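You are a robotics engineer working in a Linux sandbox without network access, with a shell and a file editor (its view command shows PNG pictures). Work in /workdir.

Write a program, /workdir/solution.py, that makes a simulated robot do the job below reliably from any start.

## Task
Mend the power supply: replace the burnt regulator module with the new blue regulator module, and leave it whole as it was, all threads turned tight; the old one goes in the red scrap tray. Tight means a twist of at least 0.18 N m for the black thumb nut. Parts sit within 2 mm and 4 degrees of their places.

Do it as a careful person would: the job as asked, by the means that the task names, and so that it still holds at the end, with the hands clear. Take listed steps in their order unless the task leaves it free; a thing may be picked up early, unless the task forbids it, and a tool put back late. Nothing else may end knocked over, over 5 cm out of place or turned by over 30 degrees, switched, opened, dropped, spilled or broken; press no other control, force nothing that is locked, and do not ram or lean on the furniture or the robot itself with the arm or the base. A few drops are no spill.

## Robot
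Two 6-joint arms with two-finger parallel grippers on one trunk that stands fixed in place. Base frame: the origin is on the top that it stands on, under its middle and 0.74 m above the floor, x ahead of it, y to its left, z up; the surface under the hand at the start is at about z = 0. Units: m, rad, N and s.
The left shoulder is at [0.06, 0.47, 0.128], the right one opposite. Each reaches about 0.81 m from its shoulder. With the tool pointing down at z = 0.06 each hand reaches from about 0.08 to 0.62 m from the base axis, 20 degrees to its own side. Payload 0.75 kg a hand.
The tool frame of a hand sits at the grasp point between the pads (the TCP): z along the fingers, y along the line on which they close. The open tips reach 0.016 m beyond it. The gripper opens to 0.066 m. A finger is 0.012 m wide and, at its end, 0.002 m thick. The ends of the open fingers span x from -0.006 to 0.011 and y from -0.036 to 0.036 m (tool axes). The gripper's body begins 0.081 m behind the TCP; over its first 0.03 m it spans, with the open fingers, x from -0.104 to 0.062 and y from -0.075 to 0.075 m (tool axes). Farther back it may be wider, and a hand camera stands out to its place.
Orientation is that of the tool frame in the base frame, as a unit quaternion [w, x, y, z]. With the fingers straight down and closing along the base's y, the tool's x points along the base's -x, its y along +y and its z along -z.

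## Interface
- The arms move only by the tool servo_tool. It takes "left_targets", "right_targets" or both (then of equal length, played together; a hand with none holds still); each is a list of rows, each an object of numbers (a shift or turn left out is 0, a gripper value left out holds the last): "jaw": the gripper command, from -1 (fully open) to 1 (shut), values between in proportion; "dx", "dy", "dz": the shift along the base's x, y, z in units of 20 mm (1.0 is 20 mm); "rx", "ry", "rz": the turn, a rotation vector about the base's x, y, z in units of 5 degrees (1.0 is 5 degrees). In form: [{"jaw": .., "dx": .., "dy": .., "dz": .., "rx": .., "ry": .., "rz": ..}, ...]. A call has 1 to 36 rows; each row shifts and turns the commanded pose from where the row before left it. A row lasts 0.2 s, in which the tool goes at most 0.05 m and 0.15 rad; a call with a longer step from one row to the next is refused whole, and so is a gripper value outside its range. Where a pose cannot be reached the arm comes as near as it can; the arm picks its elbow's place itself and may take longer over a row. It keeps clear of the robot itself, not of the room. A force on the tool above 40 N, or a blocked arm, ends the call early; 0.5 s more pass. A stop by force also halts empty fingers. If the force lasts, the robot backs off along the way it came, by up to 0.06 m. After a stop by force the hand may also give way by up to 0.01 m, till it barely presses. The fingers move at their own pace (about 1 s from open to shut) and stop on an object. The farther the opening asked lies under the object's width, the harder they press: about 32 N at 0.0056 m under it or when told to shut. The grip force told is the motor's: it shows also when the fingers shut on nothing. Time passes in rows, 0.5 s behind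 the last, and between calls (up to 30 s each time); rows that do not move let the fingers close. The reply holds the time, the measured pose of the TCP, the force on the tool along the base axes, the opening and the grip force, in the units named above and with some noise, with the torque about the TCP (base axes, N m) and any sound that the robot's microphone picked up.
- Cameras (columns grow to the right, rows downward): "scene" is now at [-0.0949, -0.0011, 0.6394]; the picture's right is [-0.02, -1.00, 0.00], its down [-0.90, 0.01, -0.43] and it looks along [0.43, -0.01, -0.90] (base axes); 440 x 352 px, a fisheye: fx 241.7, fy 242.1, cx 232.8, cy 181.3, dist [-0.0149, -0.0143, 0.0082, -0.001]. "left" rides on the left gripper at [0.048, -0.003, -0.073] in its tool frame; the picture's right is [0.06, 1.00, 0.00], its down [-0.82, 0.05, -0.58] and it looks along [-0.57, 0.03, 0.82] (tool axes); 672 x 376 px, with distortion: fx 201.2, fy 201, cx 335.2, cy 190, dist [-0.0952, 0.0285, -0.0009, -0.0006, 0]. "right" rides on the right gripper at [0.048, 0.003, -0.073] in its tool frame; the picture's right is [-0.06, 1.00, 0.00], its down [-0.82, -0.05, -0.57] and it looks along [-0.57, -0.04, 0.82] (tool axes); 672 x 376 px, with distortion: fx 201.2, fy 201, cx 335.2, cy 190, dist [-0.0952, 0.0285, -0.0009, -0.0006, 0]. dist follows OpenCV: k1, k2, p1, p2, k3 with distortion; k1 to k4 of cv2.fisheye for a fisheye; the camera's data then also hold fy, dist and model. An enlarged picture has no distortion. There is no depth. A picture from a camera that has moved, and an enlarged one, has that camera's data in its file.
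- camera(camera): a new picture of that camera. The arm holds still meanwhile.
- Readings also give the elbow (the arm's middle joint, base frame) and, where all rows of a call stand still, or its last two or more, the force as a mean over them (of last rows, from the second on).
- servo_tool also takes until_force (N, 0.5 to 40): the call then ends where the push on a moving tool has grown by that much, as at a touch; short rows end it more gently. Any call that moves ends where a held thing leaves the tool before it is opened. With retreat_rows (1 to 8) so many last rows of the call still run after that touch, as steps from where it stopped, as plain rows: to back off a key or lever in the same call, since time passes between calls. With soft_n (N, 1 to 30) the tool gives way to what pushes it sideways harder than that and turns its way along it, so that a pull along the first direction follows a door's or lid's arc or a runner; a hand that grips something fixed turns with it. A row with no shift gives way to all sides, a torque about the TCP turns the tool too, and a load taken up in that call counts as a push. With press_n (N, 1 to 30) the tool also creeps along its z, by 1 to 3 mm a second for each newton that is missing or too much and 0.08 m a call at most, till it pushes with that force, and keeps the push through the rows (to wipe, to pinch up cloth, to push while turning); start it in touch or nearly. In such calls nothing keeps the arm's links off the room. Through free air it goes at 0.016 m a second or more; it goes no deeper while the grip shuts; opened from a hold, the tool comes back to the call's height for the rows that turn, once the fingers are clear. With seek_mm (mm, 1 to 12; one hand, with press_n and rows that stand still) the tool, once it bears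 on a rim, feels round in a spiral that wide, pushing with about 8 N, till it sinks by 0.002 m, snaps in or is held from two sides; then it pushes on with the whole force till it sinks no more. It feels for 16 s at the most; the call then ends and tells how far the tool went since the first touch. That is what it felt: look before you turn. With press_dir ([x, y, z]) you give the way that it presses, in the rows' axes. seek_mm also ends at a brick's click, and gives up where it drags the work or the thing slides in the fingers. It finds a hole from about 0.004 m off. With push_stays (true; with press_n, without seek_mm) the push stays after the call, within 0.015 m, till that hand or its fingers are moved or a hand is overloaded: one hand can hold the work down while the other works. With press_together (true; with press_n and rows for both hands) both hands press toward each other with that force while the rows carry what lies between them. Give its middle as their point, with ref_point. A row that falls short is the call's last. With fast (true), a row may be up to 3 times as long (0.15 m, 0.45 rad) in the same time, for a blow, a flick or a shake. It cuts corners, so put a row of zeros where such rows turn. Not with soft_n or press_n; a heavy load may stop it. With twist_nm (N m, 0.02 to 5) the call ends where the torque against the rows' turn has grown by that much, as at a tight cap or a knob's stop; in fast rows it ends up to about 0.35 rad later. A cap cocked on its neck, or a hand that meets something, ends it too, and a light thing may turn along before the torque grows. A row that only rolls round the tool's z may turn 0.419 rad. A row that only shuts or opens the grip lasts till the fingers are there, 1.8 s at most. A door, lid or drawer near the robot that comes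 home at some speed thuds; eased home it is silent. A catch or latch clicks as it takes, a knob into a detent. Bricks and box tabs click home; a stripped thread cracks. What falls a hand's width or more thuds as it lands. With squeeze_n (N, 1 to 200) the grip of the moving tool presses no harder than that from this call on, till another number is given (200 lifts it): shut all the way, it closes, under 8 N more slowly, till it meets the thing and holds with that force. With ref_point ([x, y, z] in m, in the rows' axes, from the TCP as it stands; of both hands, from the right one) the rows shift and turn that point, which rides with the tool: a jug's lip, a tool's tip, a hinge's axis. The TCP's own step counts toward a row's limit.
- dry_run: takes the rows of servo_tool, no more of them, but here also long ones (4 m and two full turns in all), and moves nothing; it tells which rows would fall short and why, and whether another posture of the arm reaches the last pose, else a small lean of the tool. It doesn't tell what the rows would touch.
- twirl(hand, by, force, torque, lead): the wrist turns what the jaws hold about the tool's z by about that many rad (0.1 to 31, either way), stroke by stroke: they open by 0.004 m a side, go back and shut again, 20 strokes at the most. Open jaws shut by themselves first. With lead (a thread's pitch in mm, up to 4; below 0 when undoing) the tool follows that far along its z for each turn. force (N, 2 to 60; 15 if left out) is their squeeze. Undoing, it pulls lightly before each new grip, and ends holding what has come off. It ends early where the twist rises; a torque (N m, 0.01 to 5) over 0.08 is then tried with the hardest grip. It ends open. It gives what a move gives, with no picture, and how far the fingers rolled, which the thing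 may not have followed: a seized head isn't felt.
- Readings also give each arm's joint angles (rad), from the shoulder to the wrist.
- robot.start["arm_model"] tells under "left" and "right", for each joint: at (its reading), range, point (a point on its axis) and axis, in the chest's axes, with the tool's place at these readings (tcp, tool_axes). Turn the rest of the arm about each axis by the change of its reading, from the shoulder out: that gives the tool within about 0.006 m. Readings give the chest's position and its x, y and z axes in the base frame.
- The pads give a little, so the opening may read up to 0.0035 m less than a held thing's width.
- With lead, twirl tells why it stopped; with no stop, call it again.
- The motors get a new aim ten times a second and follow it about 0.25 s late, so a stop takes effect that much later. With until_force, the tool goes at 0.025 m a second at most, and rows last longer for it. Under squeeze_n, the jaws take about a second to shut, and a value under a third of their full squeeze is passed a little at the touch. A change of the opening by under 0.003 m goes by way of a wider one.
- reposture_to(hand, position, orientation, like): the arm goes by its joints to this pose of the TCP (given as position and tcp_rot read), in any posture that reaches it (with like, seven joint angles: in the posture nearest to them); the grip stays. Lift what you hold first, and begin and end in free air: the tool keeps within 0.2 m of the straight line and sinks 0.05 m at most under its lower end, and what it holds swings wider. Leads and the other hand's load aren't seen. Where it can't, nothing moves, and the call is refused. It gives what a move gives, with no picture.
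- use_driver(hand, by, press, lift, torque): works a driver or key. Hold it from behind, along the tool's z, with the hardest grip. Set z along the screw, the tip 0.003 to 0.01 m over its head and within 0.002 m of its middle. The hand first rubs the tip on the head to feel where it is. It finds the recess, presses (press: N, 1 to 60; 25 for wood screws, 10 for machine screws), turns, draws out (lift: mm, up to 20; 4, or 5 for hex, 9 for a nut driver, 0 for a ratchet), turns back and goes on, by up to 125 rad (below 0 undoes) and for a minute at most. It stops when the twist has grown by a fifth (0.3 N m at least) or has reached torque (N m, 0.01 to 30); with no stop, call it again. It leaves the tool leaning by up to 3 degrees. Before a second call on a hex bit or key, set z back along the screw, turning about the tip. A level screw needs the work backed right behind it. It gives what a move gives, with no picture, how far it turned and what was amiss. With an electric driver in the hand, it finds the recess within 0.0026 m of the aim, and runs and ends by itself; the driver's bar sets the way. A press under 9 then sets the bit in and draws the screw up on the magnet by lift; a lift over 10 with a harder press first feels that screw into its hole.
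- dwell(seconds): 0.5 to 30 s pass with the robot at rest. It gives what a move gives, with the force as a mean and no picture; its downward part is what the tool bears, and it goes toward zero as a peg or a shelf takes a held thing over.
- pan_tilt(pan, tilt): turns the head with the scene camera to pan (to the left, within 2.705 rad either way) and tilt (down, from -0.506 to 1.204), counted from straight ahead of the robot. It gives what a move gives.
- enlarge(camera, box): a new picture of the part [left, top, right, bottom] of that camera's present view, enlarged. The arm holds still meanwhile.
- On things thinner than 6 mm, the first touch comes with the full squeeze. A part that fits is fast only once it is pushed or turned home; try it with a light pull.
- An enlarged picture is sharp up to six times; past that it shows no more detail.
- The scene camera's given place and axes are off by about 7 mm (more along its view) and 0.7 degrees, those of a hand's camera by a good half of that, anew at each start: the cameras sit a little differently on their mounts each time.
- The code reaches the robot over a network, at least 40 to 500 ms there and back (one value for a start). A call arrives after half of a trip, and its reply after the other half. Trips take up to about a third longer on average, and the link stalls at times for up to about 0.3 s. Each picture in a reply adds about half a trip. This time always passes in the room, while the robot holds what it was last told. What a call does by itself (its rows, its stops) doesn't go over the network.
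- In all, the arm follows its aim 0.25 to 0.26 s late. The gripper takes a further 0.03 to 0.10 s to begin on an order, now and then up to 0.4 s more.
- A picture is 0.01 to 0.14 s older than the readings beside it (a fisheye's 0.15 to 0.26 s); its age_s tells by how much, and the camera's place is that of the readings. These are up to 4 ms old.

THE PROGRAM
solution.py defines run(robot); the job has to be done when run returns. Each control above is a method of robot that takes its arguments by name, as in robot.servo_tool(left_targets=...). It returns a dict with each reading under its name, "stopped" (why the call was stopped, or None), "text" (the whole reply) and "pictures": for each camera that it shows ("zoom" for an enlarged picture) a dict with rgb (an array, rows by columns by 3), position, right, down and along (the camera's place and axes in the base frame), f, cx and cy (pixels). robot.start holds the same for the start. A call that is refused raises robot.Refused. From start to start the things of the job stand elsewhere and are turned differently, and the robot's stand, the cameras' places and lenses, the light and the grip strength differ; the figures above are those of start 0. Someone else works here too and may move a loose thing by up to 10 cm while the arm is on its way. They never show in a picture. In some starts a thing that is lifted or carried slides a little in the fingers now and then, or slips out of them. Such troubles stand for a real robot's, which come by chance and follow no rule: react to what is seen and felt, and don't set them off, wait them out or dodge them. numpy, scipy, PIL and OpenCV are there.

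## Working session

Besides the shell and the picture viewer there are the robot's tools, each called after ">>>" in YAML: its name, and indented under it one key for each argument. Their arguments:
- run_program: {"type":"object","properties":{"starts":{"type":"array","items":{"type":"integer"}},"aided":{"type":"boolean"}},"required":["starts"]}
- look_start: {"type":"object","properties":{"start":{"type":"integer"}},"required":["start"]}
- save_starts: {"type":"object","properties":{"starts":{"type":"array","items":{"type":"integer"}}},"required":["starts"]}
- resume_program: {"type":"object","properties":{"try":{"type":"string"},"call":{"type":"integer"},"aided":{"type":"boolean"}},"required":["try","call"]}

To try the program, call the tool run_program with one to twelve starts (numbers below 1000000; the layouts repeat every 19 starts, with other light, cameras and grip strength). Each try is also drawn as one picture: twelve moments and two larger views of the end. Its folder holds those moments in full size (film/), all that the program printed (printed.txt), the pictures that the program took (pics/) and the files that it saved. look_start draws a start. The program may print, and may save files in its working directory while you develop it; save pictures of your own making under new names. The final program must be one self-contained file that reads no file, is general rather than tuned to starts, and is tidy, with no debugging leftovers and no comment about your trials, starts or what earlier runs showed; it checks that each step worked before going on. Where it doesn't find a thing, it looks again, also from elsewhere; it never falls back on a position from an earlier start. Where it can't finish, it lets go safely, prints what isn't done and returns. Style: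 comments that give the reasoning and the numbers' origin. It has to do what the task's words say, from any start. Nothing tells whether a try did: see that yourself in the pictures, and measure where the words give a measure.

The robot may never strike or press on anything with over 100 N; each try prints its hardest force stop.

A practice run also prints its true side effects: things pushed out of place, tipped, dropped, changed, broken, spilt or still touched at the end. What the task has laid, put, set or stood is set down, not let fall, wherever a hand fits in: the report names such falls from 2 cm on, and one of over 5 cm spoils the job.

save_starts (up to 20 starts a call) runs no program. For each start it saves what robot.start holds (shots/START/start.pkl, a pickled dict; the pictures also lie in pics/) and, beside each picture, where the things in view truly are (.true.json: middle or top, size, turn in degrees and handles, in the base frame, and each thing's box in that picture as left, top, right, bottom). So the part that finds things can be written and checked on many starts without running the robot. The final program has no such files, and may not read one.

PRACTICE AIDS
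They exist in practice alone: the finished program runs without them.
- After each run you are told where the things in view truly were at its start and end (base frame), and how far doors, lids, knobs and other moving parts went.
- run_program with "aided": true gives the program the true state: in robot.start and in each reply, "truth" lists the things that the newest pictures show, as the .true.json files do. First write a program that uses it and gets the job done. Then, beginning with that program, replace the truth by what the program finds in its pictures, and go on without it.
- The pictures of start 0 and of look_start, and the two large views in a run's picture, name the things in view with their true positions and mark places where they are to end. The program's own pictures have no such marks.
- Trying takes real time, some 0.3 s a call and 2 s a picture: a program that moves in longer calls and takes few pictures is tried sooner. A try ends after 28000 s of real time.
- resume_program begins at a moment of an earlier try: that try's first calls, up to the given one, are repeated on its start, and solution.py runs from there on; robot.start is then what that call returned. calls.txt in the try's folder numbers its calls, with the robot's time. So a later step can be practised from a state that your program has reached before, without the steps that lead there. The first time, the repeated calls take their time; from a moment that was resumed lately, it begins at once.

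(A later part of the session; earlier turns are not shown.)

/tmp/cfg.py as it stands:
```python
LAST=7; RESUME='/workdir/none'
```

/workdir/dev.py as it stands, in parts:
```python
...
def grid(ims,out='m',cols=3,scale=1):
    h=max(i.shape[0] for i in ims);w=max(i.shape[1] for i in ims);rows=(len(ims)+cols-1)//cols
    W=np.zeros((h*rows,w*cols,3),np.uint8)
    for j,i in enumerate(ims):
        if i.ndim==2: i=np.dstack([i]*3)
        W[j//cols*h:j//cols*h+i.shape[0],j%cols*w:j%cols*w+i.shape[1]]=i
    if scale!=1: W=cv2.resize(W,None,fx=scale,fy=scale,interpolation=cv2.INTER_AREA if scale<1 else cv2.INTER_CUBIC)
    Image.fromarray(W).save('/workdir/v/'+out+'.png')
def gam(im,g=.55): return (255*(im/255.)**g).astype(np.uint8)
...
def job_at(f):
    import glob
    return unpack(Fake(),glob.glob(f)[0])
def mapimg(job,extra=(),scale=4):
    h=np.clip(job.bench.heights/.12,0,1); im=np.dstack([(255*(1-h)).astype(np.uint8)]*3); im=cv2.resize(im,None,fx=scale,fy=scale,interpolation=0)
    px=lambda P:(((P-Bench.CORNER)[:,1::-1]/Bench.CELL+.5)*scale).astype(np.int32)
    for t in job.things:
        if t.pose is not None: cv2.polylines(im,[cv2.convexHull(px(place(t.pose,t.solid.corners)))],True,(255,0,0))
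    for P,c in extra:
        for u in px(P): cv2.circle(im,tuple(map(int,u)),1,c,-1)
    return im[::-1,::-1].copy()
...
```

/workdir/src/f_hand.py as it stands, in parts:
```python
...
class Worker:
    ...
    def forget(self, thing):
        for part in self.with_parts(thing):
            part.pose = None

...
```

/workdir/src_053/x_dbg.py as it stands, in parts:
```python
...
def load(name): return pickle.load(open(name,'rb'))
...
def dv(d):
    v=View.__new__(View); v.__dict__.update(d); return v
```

View /workdir/v/m.png

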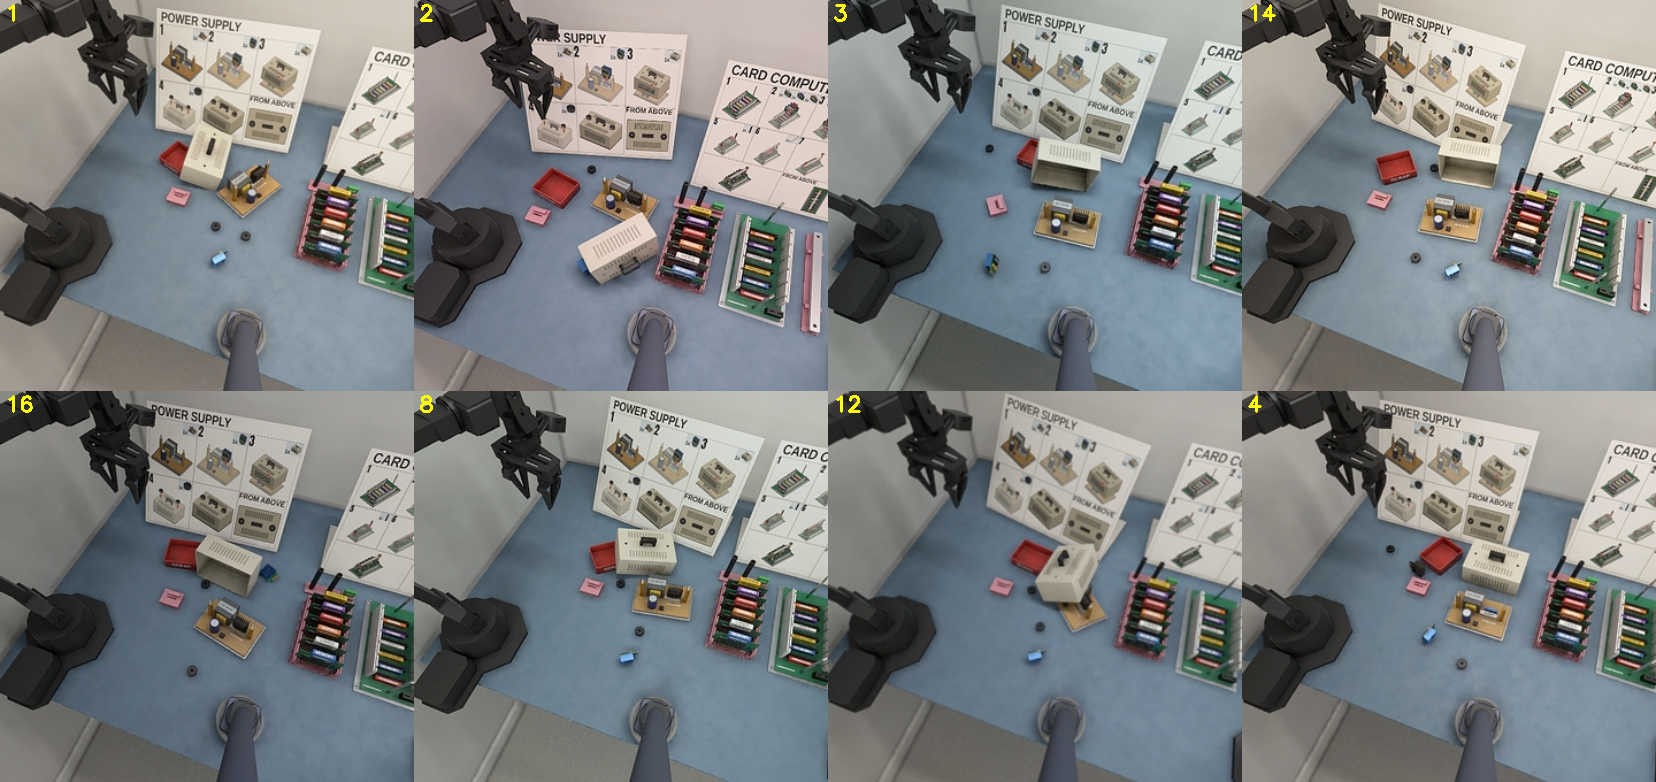

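```bash
cd /workdir && for x in 14:430 14:481 16:482 2:351 3:583 12:452 1:453 8:582; do s=${x%:*}; c=${x#*:}; echo "## $x $(grep -a "^\[$c\] *fit the cover" runs/054_start$s/log.txt | awk '{print $6+$7, $5,$6,$7}' | sort -rn | head -3 | tr '\n' '|')"; done; cat > /tmp/t8.py <<'E'
exec(open('/workdir/dev.py').read())
ims=[]
for s,c in ((14,481),(16,482),(12,388),(8,520)):
    d=load('runs/054_start%d/v%04d.pkl'%(s,c)); ims.append(gam(d['view']['rgb'],.8))
grid(ims,cols=2)
E
python3 /tmp/t8.py
```

```text
## 14:430 1.29 77 0.6 0.69|1.29 129 0.6 0.69|1.26 126 0.59 0.67|
## 14:481 1.79 220 0.97 0.82|1.26 145 0.63 0.63|1.23 139 0.6 0.63|
## 16:482 1.79 186 0.96 0.83|1.56 1 1.0 0.56|1.13 97 0.49 0.64|
## 2:351 1.37 93 0.63 0.74|1.04 91 0.3 0.74|1.01 50 0.25 0.76|
## 3:583 1.26 129 0.67 0.59|1.08 92 0.49 0.59|1.08 129 0.38 0.7|
## 12:452 1.47 168 0.72 0.75|1.47 165 0.71 0.76|1.31 104 0.53 0.78|
## 1:453 1.27 112 0.64 0.63|1 57 0.32 0.68|0.96 96 0.34 0.62|
## 8:582 1.34 49 0.67 0.67|1.07 53 0.48 0.59|0.97 27 0.36 0.61|
```

View /workdir/v/m.png

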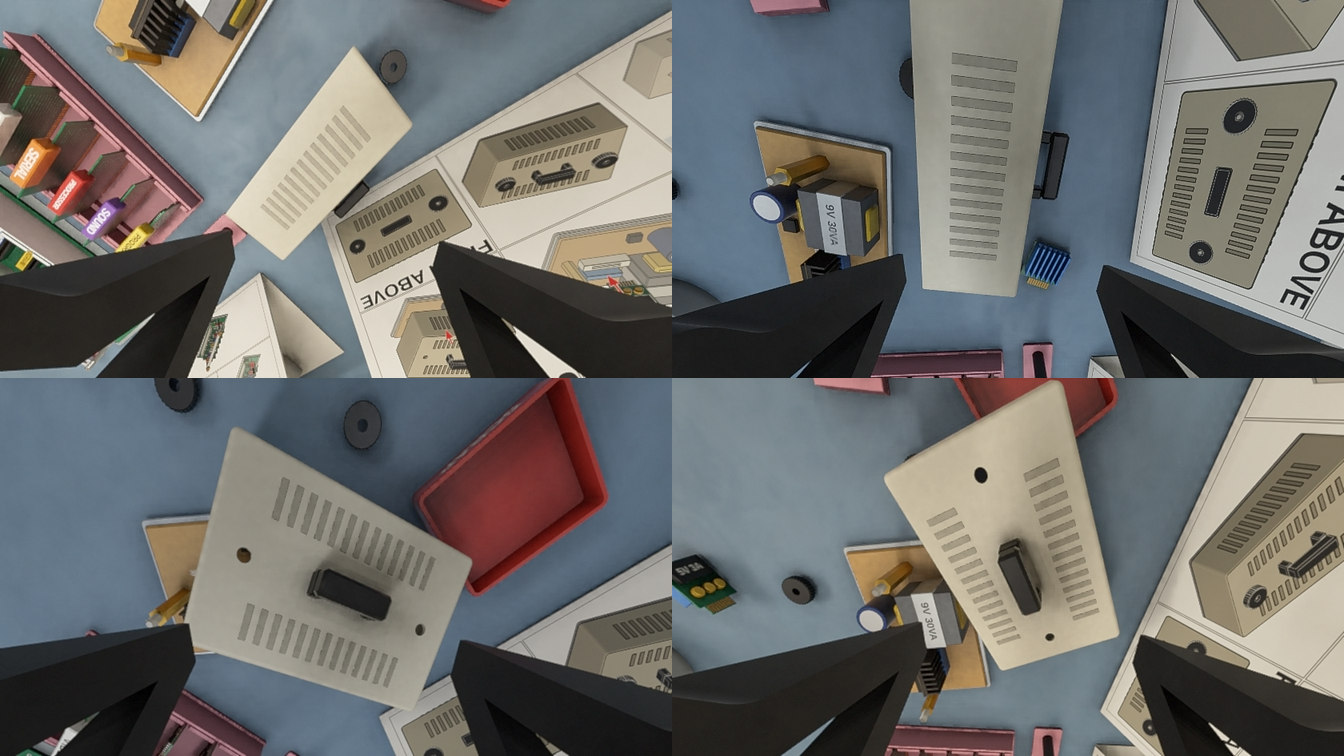

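```bash
cd /workdir && cat >> dev.py <<'E'
def fallen_job(run,n,state=5,thing='cover'):
    job=job_at('runs/%s/state%02d.pkl'%(run,state)); job.old_heights=job.bench.heights.copy(); S=load('runs/%s/survey%d.pkl'%(run,n))
    job.bench.heights=S['heights']; job.views=[dv(v) for v in S['views']]; job.head=dv(S['head']); t=getattr(job,thing); t.mount=t.pose=None; t.fallen=True
    return job
def quiet():
    global log
    log=lambda *a:None
E
cat > /tmp/t9.py <<'E'
exec(open('/workdir/dev.py').read()); quiet()
ims=[]
for s,n,c in ((14,466,484),(16,462,485),(12,385,392),(8,505,524)):
    job=fallen_job('054_start%d'%s,n); d=load('runs/054_start%d/v%04d.pkl'%(s,c)); job.cover.pose=d['pose']; job.bench.forget(job.cover)
    ims.append(mapimg(job,scale=3)[60:560,60:500])
    job.bench.heights=job.old_heights; ims.append(mapimg(job,scale=3)[60:560,60:500])
grid(ims[::2]+ims[1::2],cols=4,scale=.8)
E
python3 /tmp/t9.py
```

```text
(no output)
```

View /workdir/v/m.png

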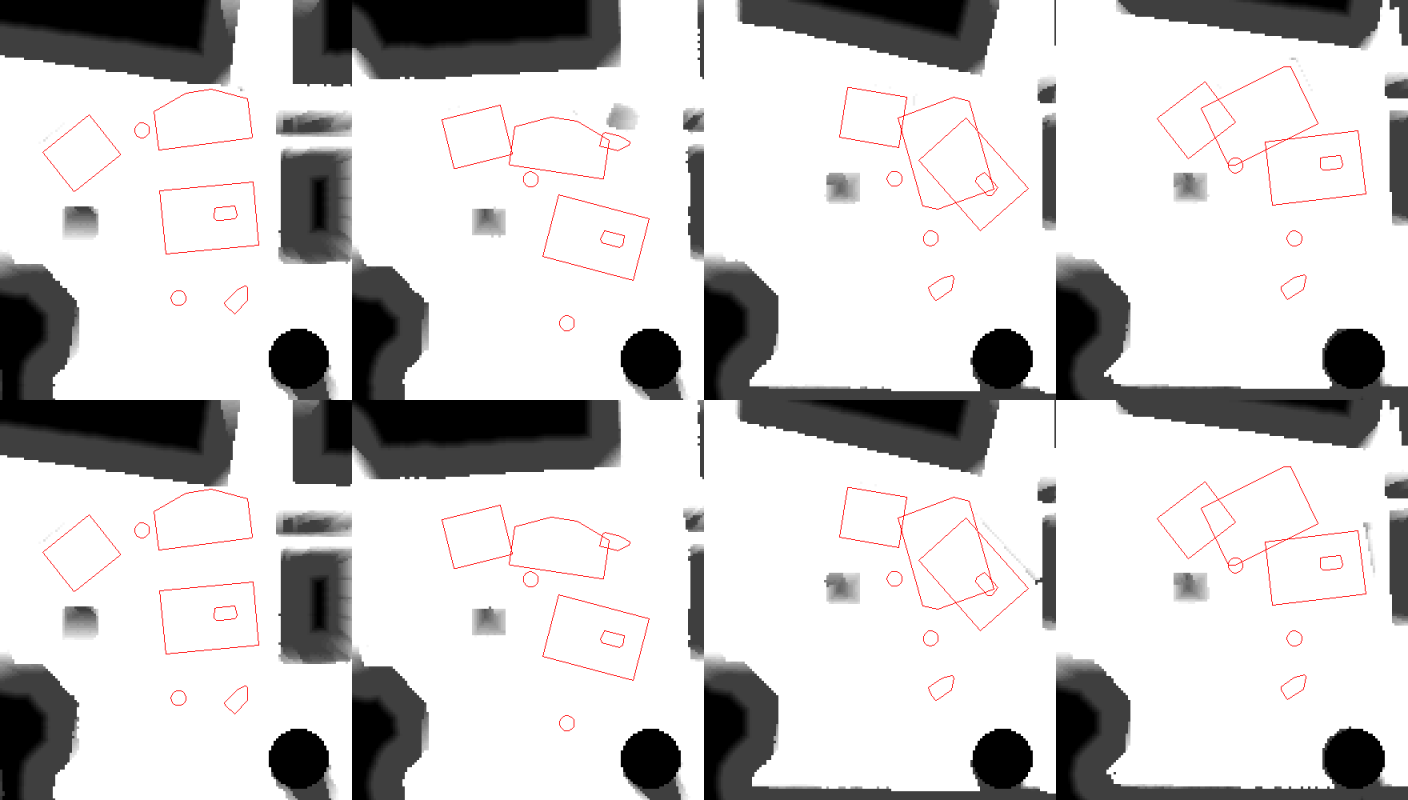

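```bash
cd /workdir && ./L 054_start8 76 | grep -av "fit \|down\| at " | sed -n 1,22p | cut -c1-130; echo; grep -a "DROP\|TROUBLE\|truth the burnt\|candidate the burnt" runs/054_start4/log.txt | sed 's/array(//g; s/  */ /g' | cut -c1-100 | sed -n 3,24p; grep -a "fit the burnt" runs/054_start4/log.txt | awk '{print $1,$7+$8,$6,$7,$8}' | sort -k2 -rn | head -8
```

```text
[76] truth the new module [197.38 245.38 10.14] off [-1.62 2.38 0.14] yaw -176.0
[76] ===== 1 bring the supply within reach 137.0 cpu 24.4855
[76] travel 1 16 18
[79] truth the cover [323.67 63.73 52.79] off [-0.33 3.73 -0.21] yaw -80.0
[79] ===== 2 turn the new module on its side 143.4 cpu 28.818
[79] travel 1 16 18
[82] truth the new module [197.21 245.49 10.12] off [-1.79 2.49 0.12] yaw -176.0
[82] move 48 0.046 [ 0. 0. -1.] [ 0. 0. -1.] [0.13 0.08 0.02]
[83] travel 1 16 7
[86] truth the new module [196.61 245.13 9.97] off [-2.39 2.13 -0.03] yaw -176.0
[93] grasp the new module 0.045 33.4
[94] travel 1 31 8
[95] !! servo_tool [] stopped in row 22 (left hand): the held thing left the tool; the comma
[96] travel 1 12 17
[133] survey 10
[133] candidate the new module 0.89 [135.06 181.9 10.2 ]
[133] travel 1 15 15
[136] truth the new module [133.47 182.41 10.97] off [-2.53 2.41 0.97] yaw -59.0
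[136] move 48 0.046 [-0.07 0.09 -0.99] [ 0. 0. -1.] [0.13 0.08 0.02]
[137] travel 1 10 3
[140] TROUBLE the new module is not where it was 6 [' line 1723, in turn_new_module', 'ion.py", line 1695, in arrange', 'lution.py
[140] travel 1 7 4

[451] truth the burnt module [272.63 55.46 88.21] off [ 2.63 0.46 -0.79] yaw -89.0
[452] DROP at row 7 [372.81 174.87 146.62]
[453] TROUBLE the burnt module slipped out of the fingers 7 ['line 1922, in scrap_old_module', 'tion
[499] candidate the burnt module 0.8 [143.21 435.97 43. ]
[505] candidate the burnt module 0.79 [377.14 398.7 18.19]
[511] candidate the burnt module 0.77 [488.63 -72.2 23. ]
[517] candidate the burnt module 0.75 [-112.12 394.83 80.2 ]
[553] candidate the burnt module 0.8 [376.3 398.74 18.19]
[559] candidate the burnt module 0.8 [143.21 435.97 43. ]
[565] candidate the burnt module 0.77 [488.63 -72.2 23. ]
[571] candidate the burnt module 0.75 [-112.12 394.83 80.2 ]
[607] candidate the burnt module 0.8 [143.21 435.97 43. ]
[613] candidate the burnt module 0.79 [377.08 398.09 18.19]
[619] candidate the burnt module 0.77 [488.63 -72.2 23. ]
[625] candidate the burnt module 0.75 [-112.12 394.83 80.2 ]
[625] TROUBLE the burnt module cannot be found 3 ['line 1909, in scrap_old_module', 'tion.py", line 
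[633] candidate the burnt module 0.8 [143.21 435.97 43. ]
[639] candidate the burnt module 0.79 [377.08 398.09 18.19]
[645] candidate the burnt module 0.77 [488.63 -72.2 23. ]
[651] candidate the burnt module 0.75 [-112.12 394.83 80.2 ]
[687] candidate the burnt module 0.8 [143.21 435.97 43. ]
[693] candidate the burnt module 0.79 [376.1 397.8 18.19]
[451] 1.71 183 0.81 0.9
[850] 1.25 139 0.44 0.81
[785] 1.23 135 0.42 0.81
[568] 1.22 132 0.41 0.81
[966] 1.2 63 0.37 0.83
[918] 1.2 140 0.37 0.83
[912] 1.19 59 0.34 0.85
[796] 1.19 159 0.37 0.82
```

```bash
cd /workdir; ls; wc -l src/*.py; cat build.sh mk.sh
```

```text
F
L
R.py
S
build.sh
data
dev.py
layouts.py
mk.sh
mont.py
pics
plot.py
runs
shots
solution.py
src
src_053
start0
t1.py
t10.py
t11.py
t12.py
t13.py
t14.py
t15.py
t16.py
t17.py
t18.py
t19.py
t2.py
t20.py
t21.py
t22.py
t23.py
t24.py
t25.py
t26.py
t27.py
t28.py
t29.py
t3.py
t30.py
t31.py
t32.py
t33.py
t34.py
t35.py
t36.py
t4.py
t5.py
t6.py
t7.py
t8.py
t9.py
v
   126 src/a_geometry.py
   272 src/b_vision.py
   167 src/c_parts.py
   298 src/d_arm.py
    19 src/e1.py
    23 src/e2.py
    11 src/e3.py
   111 src/e_bench.py
   461 src/f_hand.py
   713 src/g_job.py
    81 src/x_base.py
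    52 src/x_cal.py
    29 src/x_dbg.py
    18 src/x_drop.py
    23 src/x_e10.py
    18 src/x_e11.py
     9 src/x_e12.py
    17 src/x_e13.py
    20 src/x_e20.py
    14 src/x_e21.py
    11 src/x_e22.py
    35 src/x_e23.py
    12 src/x_e30.py
    16 src/x_e31.py
    39 src/x_e4.py
    23 src/x_e40.py
    23 src/x_e41.py
    18 src/x_e5.py
    12 src/x_e50.py
    29 src/x_e6.py
    23 src/x_e7.py
    36 src/x_e8.py
    53 src/x_e9.py
    75 src/x_fit.py
    56 src/x_run.py
    14 src/x_view.py
  2957 total
#!/bin/bash
cd /workdir; cat src/[a-w]_*.py "$@" > solution.py; python3 -c "import ast;ast.parse(open('solution.py').read())"
#!/bin/bash
# mk.sh LAST [resume state file] [extra files]: debug build
cd /workdir; L=$1; R=$2; shift; shift
echo "LAST=$L; RESUME='/workdir/$R'" > /tmp/cfg.py
./build.sh src/x_dbg.py src/x_run.py /tmp/cfg.py "$@"
```

```bash
cd /workdir; cat src/g_job.py | head -380
```

```text
# ---------------------------------------------------------------- the job

def grips_round(point, closing, zero, angles, width):
    """Grips along one line, pointing at angles (degrees) round it, with the camera on either side."""
    closing = np.array(closing, float)
    return [Grip(point, side * closing, turn(closing * angle * DEG) @ zero, width) for angle in angles for side in (1, -1)]


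ALL_ROUND = np.arange(-180, 180, 7.5)
MODULE_GRIPS = (grips_round((-2, 0, 23), (0, 0, 1), (0, 1, 0), ALL_ROUND, 46)  # from the tab's end to the top
                + grips_round((0, 10.5, 30.5), (0, 0, 1), (0, -1, 0), np.arange(-55, 56, 5), 31)  # the heat sink alone
                + grips_round((0, 0, 30), (1, 0, 0), (0, 1, 0), ALL_ROUND, 38)  # across the board
                + grips_round((0, 10.5, 30.5), (1, 0, 0), (0, -1, 0), np.arange(-45, 46, 15), 34)  # across the fins
                + grips_round((0, 5.1, 36), (0, 1, 0), (0, 0, -1), ALL_ROUND, 20.4))  # from the chip to the fins
# Between the transformer and the stud there is room only for fingers on the chip and the fins.
PULL_GRIPS = grips_round((0, 5.1, 35), (0, 1, 0), (0, 0, -1), (0, -15), 20.4)
# A module that lies on its side can be taken so at a slant, which the socket allows too.
# At 37 degrees the camera clears the mat by about 13 mm.
PLUG_GRIP = Grip((0, 5.1, 37), (0, -1, 0), (np.sin(37 * DEG), 0, -np.cos(37 * DEG)), 20.4)
COVER_GRIPS = grips_round((0, 0, 87), (0, 1, 0), (0, 0, -1), (0, -15, 15, -30, 30, -45, 45), 14.4)
HANDLE_END_GRIPS = grips_round((0, 0, 88), (1, 0, 0), (0, 0, -1), (0, -25, 25, -45, 45), 44)
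TRANSFORMER_GRIPS = grips_round((-23, 26, 44), (1, 0, 0), (0, 0, -1), (0,), 46.5)
# The nut lies on the tool's axis, the fingertips 4 mm above its underside.
NUT_GRIP = Grip((0, 0, 10.5), (0, 1, 0), (0, 0, -1), 24.4, 25, PAD * (0, 0, 1))
# Off the mat it is taken a little farther onto the pads, or it may tip over their edge.
CARRY_GRIP = Grip((0, 0, 10.5), (0, 1, 0), (0, 0, -1), 24.4, 25, PAD * (0.35, 0, 1))
# To take a twist it must lie on the middle of the pads, or they roll off it.
WRENCH_GRIP = Grip((0, 0, 10.5), (0, 1, 0), (0, 0, -1), 24.4)
PLUG_HAND = hand_points(PLUG_GRIP.opening)
# Room round a part that is laid aside, and for the steps to come: ample, enough, and the last resort.
COVER_MARGINS, NUT_MARGINS, LATER_MARGINS = (0.022, 0.012, 0.007), (0.035, 0.022, 0.015), (0.025, 0.012, 0)
STROKE = 2.85  # the last joint turns 3.05 rad either way
THREAD = 6 * MM  # how far a nut rises till it is free: about seven strokes
TIGHT = 0.3  # N m: well over the 0.18 asked for, and well under the 0.5 at which the fingers slip


def steep(grips, pose):
    """Those grips that come from at least 33 degrees above the bench, the steepest first."""
    slopes = [(pose @ grip.pose)[2, 2] for grip in grips]
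    return [grips[k] for k in np.argsort(np.round(slopes, 2), kind="stable") if slopes[k] < -np.sin(33 * DEG)]


class Job(Worker):

    def __init__(self, robot):
        self.chassis = Thing("the chassis", CHASSIS)
        self.cover = Thing("the cover", COVER, symmetry=2)
        self.tray = Thing("the scrap tray", TRAY, symmetry=2)
        self.new = Thing("the new module", NEW_MODULE, MODULE_DOWNS)
        self.old = Thing("the burnt module", OLD_MODULE, MODULE_DOWNS)
        self.nuts = [Thing("a thumb nut", NUT, symmetry=30) for _ in STUDS]
        super().__init__(robot, [self.chassis, self.cover, self.tray, self.new, self.old, *self.nuts])
        self.chassis.mount = self.cover.mount = np.eye(4)
        self.old.mount = SEAT
        for nut, stud in zip(self.nuts, STUDS):
            nut.mount = stud @ shift(z=COVER_TOP)
        self.home = self.seen = None  # where the supply is to end, and where it was last seen
        self.berths = []  # the poses on the mat that would do for the cover
        self.failed_grips = []  # tried in vain on a loose part, as it lies now
        self.strokes = dict.fromkeys(self.nuts, 0)  # how often each nut has been turned back

    @property
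    def supply(self):
        """The part by which the supply is recognised."""
        return self.chassis if self.cover.mount is None else self.cover

    def record(self, thing, pose):
        """A jump of the supply is someone else's doing, so it is not to be undone."""
        super().record(thing, pose)
        if thing.mount is not None:
            now = self.chassis.pose
            if self.home is None or norm(gap(self.seen, now)[:2]) > 0.025:
                self.home = now if self.home is None else now @ inverse(self.seen) @ self.home
            self.seen = now

    # ---- getting ready

    def prepare(self):
        """The supply and the new module lie on the left, so the right arm is put aside."""
        right = Arm(self.robot, "right")
        right.anchor()
        right.follow(right.swing(right.posture(standing(0.28, -0.42, 0, 0.27) @ DOWN)))
        self.arm.anchor()
        supply = self.calibrate()
        self.survey()
        # Till the cover is off, the socket is taken to be at the far end.
        self.cover.front = supply[:3, 3] - self.shoulder
        self.record(self.cover, supply)
        self.locate(self.tray)
        self.locate(self.new)

    def spot_supply(self):
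        """The supply's pose as the head sees it, with the hand out of its view."""
        self.swing_to(standing(0.32, 0.4, 0, 0.27) @ DOWN)
        for pan, tilt in ((0.35, 1.1), (0.5, 1.0)):
            self.arm.note(self.robot.pan_tilt(pan=pan, tilt=tilt))
            self.arm.play([STILL] * 2)
            self.head = self.head_view()
            for _, guess in self.cover.guesses(self.head, np.array([0.28, 0.14, 0.04]), 0.22, 5):
                fit = find_cover(self.head_view(place(guess, rectangle(-0.1, 0.1, -0.08, 0.08, COVER_TOP))), guess)
                if fit:
                    return standing(*fit.pose[:2, 3], heading(fit.pose))
        raise Trouble("the power supply cannot be found")

    def calibrate(self):
        """Find the errors of the arm's readings by looking at the cover's vents from many sides."""
        arm, supply = self.arm, self.spot_supply()
        arm.sightings, fingers = [], False
        for yaw, roll, lean in ((0, 0, -0.2), (0, 0.4, -0.2), (0, -0.4, -0.2), (0, 0, -0.6), (1.3, 0, -0.1), (-1.3, 0, -0.1),
                                (2.4, 0, -0.4), (0, 0, 0.15)):
            above = standing(*supply[:2, 3], self.outward(supply[:3, 3]), COVER_TOP)
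            if not self.swing_to(above @ spin(roll, lean) @ spin(z=yaw) @ DOWN @ shift(0.005, 0, -0.1)):
                continue
            if not fingers:
                fingers = arm.sight_fingers()
                arm.calibrate()
            view = arm.look(place(supply, VENTS[:, :3]), 0.03 if len(arm.sightings) < 3 else 0.01)
            fit = find_cover(view, supply)
            log('cal', fingers, fit and (fit.matched, fit.expected, mmdeg(gap(supply, fit.pose))))  #D
            if fit:
                arm.sight(fit, "supply")
                supply = arm.calibrate()["supply"]
        log('zero', arm.zero / DEG, 'mount', six(inverse(arm.told_mount) @ arm.mount), np.abs(arm.misfit).max())  #D
        if not fingers or len(arm.sightings) < 6 or np.abs(arm.misfit).max() > 7:
            raise Trouble("the hand's camera could not be calibrated")
        return supply

    # ---- putting the supply where the hand can work on it

    def workable(self, space, pose):
        """Whether the hand can get at both nuts and at the socket of a supply that stands at a pose."""
        tools = [self.upright(place(pose @ stud, (0, 0, 0.13)), roll) for stud in STUDS for roll in (-2.5, -1, 1, 2.5)]
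        return (all(self.room_for(space, tool, NUT_GRIP.opening, 0) > 0.02 for tool in tools) and
                all(self.room_for(space, pose @ spin(z=off) @ SEAT @ PLUG_GRIP.pose, PLUG_GRIP.opening) > 0.011
                    for off in (-4 * DEG, 4 * DEG)))

    def can_slide(self, space, end):
        """Whether the supply meets nothing on its way to a pose."""
        rooms = [space.room(place(between(self.chassis.pose, end, part), hull(CHASSIS))).min() for part in np.linspace(0, 1, 9)]
        return min(rooms) >= min(0.012, rooms[0])

    def align_supply(self):
        """Draw the supply nearer or turn it, as little as will do."""
        for _ in range(4):
            self.locate(self.supply)
            space, start = self.space(*self.with_parts(self.chassis)), self.chassis.pose
            if self.workable(space, start):
                if self.cover.mount is not None:
                    space = self.space(self.new)
                    self.berths = list(self.places(self.cover, self.handle_grip(), COVER_MARGINS[1], space))
                return
            moves = itertools.product(np.arange(0, 0.13, 0.015), (0, -0.8, 0.8), np.arange(-180, 180, 6) * DEG)
            for distance, way, angle in sorted(moves, key=lambda move: move[0] + 0.1 * abs(move[2]) + MM * abs(move[1])):
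                step = turn((0, 0, self.outward(start[:3, 3]) + way)) @ (-distance, 0, 0)
                # The supply slides only roughly to its aim, so that lies a little farther on.
                aim = shift(*step + 5 * MM * unit(step)) @ start @ spin(z=angle + 4 * DEG * np.sign(angle))
                if (self.workable(space, shift(*step) @ start @ spin(z=angle)) and self.workable(space, aim)
                        and self.can_slide(space, aim)):
                    self.slide_supply(aim)
                    break
            else:
                break
        raise Trouble("the supply cannot be brought within the hand's reach")

    def slide_supply(self, end):
        """Slide the supply on the mat, by its handle or, when it is open, by its transformer."""
        supply, start = self.supply, self.chassis.pose
        space = self.space(*self.with_parts(supply))
        grips = COVER_GRIPS[:2] if supply is self.cover else TRANSFORMER_GRIPS
        for part, grip in itertools.product((1, 0.5, 0.25), self.nearest_first(grips, start)):
            poses = [between(start, end, part * k / 4) for k in range(5)]
            if all(self.room_for(space, pose @ grip.pose, grip.opening) > 0.01 for pose in poses):
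                break
        else:
            raise Trouble("the supply cannot be taken hold of")
        log('slide', mmdeg(gap(start, end)), part)  #D
        self.reach_for(supply, grip)
        self.grasp(supply, grip)
        lead = np.zeros(6)  # how far the soft arm must be ahead of the supply to move it
        for _ in range(12):
            self.regard()
            left = gap(supply.pose, poses[-1])
            log('sliding', mmdeg(left), mmdeg(lead), self.arm.force, self.arm.opening)  #D
            if norm(left[:2]) < 4 * MM and abs(left[5]) < 3 * DEG:
                break
            step = 0.8 * left / max(1, norm(left[:2]) / 0.015, abs(left[5]) / (12 * DEG))
            tool = self.arm.pose
            aim = shift(*lead[:2] + step[:2], 4 * MM) @ frame(tool[:3, 3], turn((0, 0, step[5])) @ tool[:3, :3])
            aim[2, 3] = (start @ grip.pose)[2, 3] + 4 * MM  # a light pull upwards eases the friction
            self.move(aim, 0.003, free=False)
            lead = np.clip(gap(self.arm.pose, aim), -0.015, 0.015)
        reached = standing(*supply.pose[:2, 3], heading(supply.pose))
        self.move(reached @ grip.pose, 0.003, free=False)
        self.seen = reached
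        self.let_go(reached)

    def restore_supply(self):
        """Put the supply back where it stood, unless it is nearly there."""
        for _ in range(4):
            self.locate(self.cover)
            now = self.chassis.pose
            home = self.home if self.home[:3, 0] @ now[:3, 0] > 0 else self.home @ spin(z=np.pi)
            left = gap(now, home)
            log('from home', mmdeg(left))  #D
            if norm(left[:2]) < 0.02 and abs(left[5]) < 15 * DEG:
                return
            if not self.can_slide(self.space(*self.with_parts(self.cover)), home):
                break
            self.slide_supply(home)
        if norm(left[:2]) > 0.045 or abs(left[5]) > 27 * DEG:
            raise Trouble("the supply does not go back to its place")

    def nearest_first(self, grips, pose):
        """Steep grips first, and of these the one that turns the wrist the least."""
        out = turn((0, 0, self.outward(pose[:3, 3])))[:, 0]
        return sorted(grips, key=lambda grip: round((pose @ grip.pose)[2, 2], 2) + 0.004 * (pose @ grip.pose)[:3, 0] @ out)

    # ---- turning loose parts over

    def roomy(self, space, grips, pose, need=0.011):
        """Those grips that have room on a part at a pose."""
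        return (grip for grip in steep(grips, pose) if self.room_for(space, pose @ grip.pose, grip.opening) > need)

    def next_move(self, thing, grips, ends, space):
        """The grip and the end of the first of the fewest moves, three at the most, that bring a part to one of some poses."""
        spots = self.spots(space, thing.radius + 0.028, thing.pose[:3, 3])[:48:6]
        stages = [standing(*spot[:2], self.outward(spot) + yaw) @ rest
                  for spot, rest, yaw in itertools.product(spots, thing.rests[:3], np.arange(8) * np.pi / 4)]
        choices = list(filter(None, (list(self.roomy(space, grips, thing.pose, need)) for need in (0.011, 0.007, 0.005))))
        for _ in range(3):
            for now, need in zip(choices, (0.011, 0.007)):
                for end in ends:
                    both = list(self.roomy(space, now, end, need))
                    if both:
                        return min(both, key=lambda grip: max((thing.pose @ grip.pose)[2, 2], (end @ grip.pose)[2, 2])), end
            onward = []
            for end in ends:
                onward += list(self.roomy(space, [grip for grip in grips if grip not in onward], end))
            ends = [stage for stage in stages if any(self.roomy(space, onward, stage))]
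        return None

    def arrange(self, thing, grips, ready, goals):
        """Move a loose part till ready(space) holds; goals(space) gives lists of poses that would do, the best first."""
        for _ in range(6):
            if self.held:
                self.lay_aside()
            self.locate(thing)
            space, untried = self.space(thing), [grip for grip in grips if grip not in self.failed_grips]
            if ready(space):
                return
            move = next(filter(None, (self.next_move(thing, untried, ends, space) for ends in goals(space))), None)
            if not move:
                self.failed_grips = []
                raise Trouble(f"there is no room to turn {thing.name}")
            grip, end = move
            log('move', grips.index(grip), grip.width, (thing.pose @ grip.pose)[:3, 2], (end @ grip.pose)[:3, 2], end[:3, 3])  #D
            self.failed_grips.append(grip)
            self.take(thing, grip)
            self.failed_grips = []
            self.set_down(end)
        raise Trouble(f"{thing.name} does not stay as it is laid")

    def side_poses(self, space):
        """Poses on its side from which the new module can be taken for plugging in, the best first."""
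        module, tried = self.new, []
        rest = module.rests[MODULE_DOWNS.index(ON_SIDE)]
        pointing = np.arctan2(*(rest @ PLUG_GRIP.pose)[1::-1, 2])
        for spot in self.spots(space, 0.05, module.pose[:3, 3]):
            if all(norm(spot - other) > 0.03 for other in tried):
                tried.append(spot)
                # Pointing straight away from the shoulder, the slanted hand would stretch its wrist out.
                for off in np.array([45, 30, 60, 75, -45, -30, -60, -75, -90]) * DEG:
                    pose = standing(*spot[:2], self.outward(spot) + off - pointing) @ rest
                    if all(self.room_for(space, pose @ spin(x=slip) @ PLUG_GRIP.pose, PLUG_GRIP.opening) > 0.01
                           for slip in (-4 * DEG, 4 * DEG)):
                        yield pose

    def turn_new_module(self):
        """Lay the new module on its side; where it lies cramped, it is first moved into the open."""
        module = self.new

        def goals(space):
            poses = list(self.side_poses(space))
            return ([pose for pose in poses if self.leaves_room(module, pose, margin)] for margin in LATER_MARGINS)

        self.arrange(module, MODULE_GRIPS, lambda space: module.lies(ON_SIDE) and self.best_grip(module, [PLUG_GRIP], space=space),
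                     goals)

    def settle(self, thing, grips):
        """Get the cover or a nut to lie upright on the mat and out of the way, as it may not after a fall."""

        def ready(space):
            upright = abs(thing.pose[2, 3] - thing.rests[0][2, 3]) < 4 * MM and thing.pose[2, 2] > np.cos(4 * DEG)
            return upright and (not thing.fallen or self.leaves_room(thing, thing.pose, LATER_MARGINS[1])
                                and space.room(place(thing.pose, hull(thing.solid))).min() > 0)

        self.arrange(thing, grips, ready,
                     lambda space: (list(itertools.islice(poses, 40)) for poses in self.poses_aside(thing, grips[0], space)))

    # ---- laying parts aside

    def leaves_room(self, thing, pose, margin):
        """Whether a part at a pose leaves a margin (m) for plugging the new module in and for laying the cover aside."""
        if self.new.mount is not None:
            return True
        loose = {part: part.pose for part in (self.new, *self.nuts) if part.mount is None and part.pose is not None}
        loose[thing] = pose
        modules = [self.chassis.pose @ SEAT] + [loose[part] for part in loose if part is self.new]
        hands = np.vstack([place(module @ PLUG_GRIP.pose @ shift(z=-back), PLUG_HAND) for module in modules for back in (0, BACK)])
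        taken = np.vstack([hands] + [place(at, part.solid.corners) for part, at in loose.items()])
        if thing is not self.new and distance_to(thing.solid, place(inverse(pose), hands)) < margin:
            return False
        return (thing is self.cover or self.cover.mount is None or not self.berths
                or any(distance_to(COVER, place(inverse(berth), taken)) >= margin for berth in self.berths))

    def places(self, thing, grip, margin, space):
        """Upright poses on the mat for a part, with a margin (m) of bare mat round it, the best first."""
        points = hull(thing.solid)
        for spot in self.spots(space, points[:, 1].max() + margin, thing.pose[:3, 3]):
            for yaw in np.array([0, 30, -30, 60, -60, 90, -90]) * DEG:
                like = self.spun(frame(spot), 0) if thing in self.nuts else thing.pose
                pose = standing(*spot[:2], heading(like) + yaw) @ thing.rests[0]
                if (space.room(place(pose, points)).min() > margin and place(pose, points)[:, 1].max() < HAND_LIMIT - 0.01
                        and self.room_for(space, pose @ grip.pose, grip.opening) > 0.0075
                        and self.room_for(space, shift(z=0.1) @ pose @ grip.pose, grip.opening, 0) > 0.018):
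                    yield pose

    def poses_aside(self, thing, grip, space):
        """Series of poses for the cover or a nut, each less choosy than the one before."""
        for margin, later in zip(COVER_MARGINS if thing is self.cover else NUT_MARGINS, LATER_MARGINS):
            yield (pose for pose in self.places(thing, grip, margin, space) if self.leaves_room(thing, pose, later))

    def resting_pose(self, floors):
        """The best way to put the held module down on one of some floors: as low as the hand's slant allows."""
        module, space, found = self.held, self.space(), []
        along, closing = (inverse(self.in_hand)[:3, k] for k in (2, 1))
        for floor, lean, yaw in itertools.product(floors, (0, 25, -25, 45, -45), np.arange(8) * np.pi / 4):
            pose = floor @ spin(z=yaw) @ module.resting(turn(closing * lean * DEG) @ along)
            tool = self.tool_for(pose)
            room = self.room_for(space, tool, self.grip.opening)
            if room > 0.004:
                strain = norm(self.arm.posture(tool) - self.arm.posture(self.middle))
                height = place(pose, module.solid.middle)[2] + 0.1 * abs(lean) * MM * (abs(along[2]) < 0.9)
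                found.append((min(room, 0.011) - 0.0005 * strain - 0.5 * height + 0.00005 * abs(lean), pose))
        if not found:
            raise Trouble(f"there is no room to put {module.name} down")
        return max(found, key=lambda pair: pair[0])[1]

    def lay_aside(self):
        """Set what the hand holds down on the mat."""
        thing = self.held
        self.regard()
        if thing in (self.new, self.old):
            poses = [self.resting_pose([frame(spot) for spot in self.spots(self.space(), 0.06, thing.pose[:3, 3])[:20:5]])]
        else:
            poses = (pose for series in self.poses_aside(thing, self.grip, self.space())
                     for pose in itertools.islice(series, 0, 60, 5))
        for pose in poses:
            if self.route(shift(z=0.025) @ self.tool_for(pose)):
                return self.set_down(pose)
        raise Trouble(f"there is no room to lay {thing.name} aside")

    # ---- opening the supply

    def spun(self, pose, roll):
        """A nut's pose, taken to be turned so that gripping it puts the last joint at an angle."""
        return standing(*pose[:2, 3], heading(self.upright(pose[:3, 3], roll) @ inverse(NUT_GRIP.pose)), pose[2, 3])

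    def cover_behind(self, tool):
        """How far the cover's middle lies behind the tool's axis, where the fingers would hide its vents."""
        return max(0.0, 0.01 - place(inverse(tool), self.cover.pose[:3, 3])[0])

    def reach_for_nut(self, nut, grip):
        """Bring the open fingers round a nut on its stud; returns the last joint's angle."""
        self.locate(self.cover)
        roll = min((1.0, -0.6, 2.4), key=lambda roll: self.cover_behind(self.upright(nut.pose[:3, 3], roll)))
        nut.mount = inverse(self.cover.pose) @ self.spun(nut.pose, roll)
        self.record(self.cover, self.cover.pose)
```

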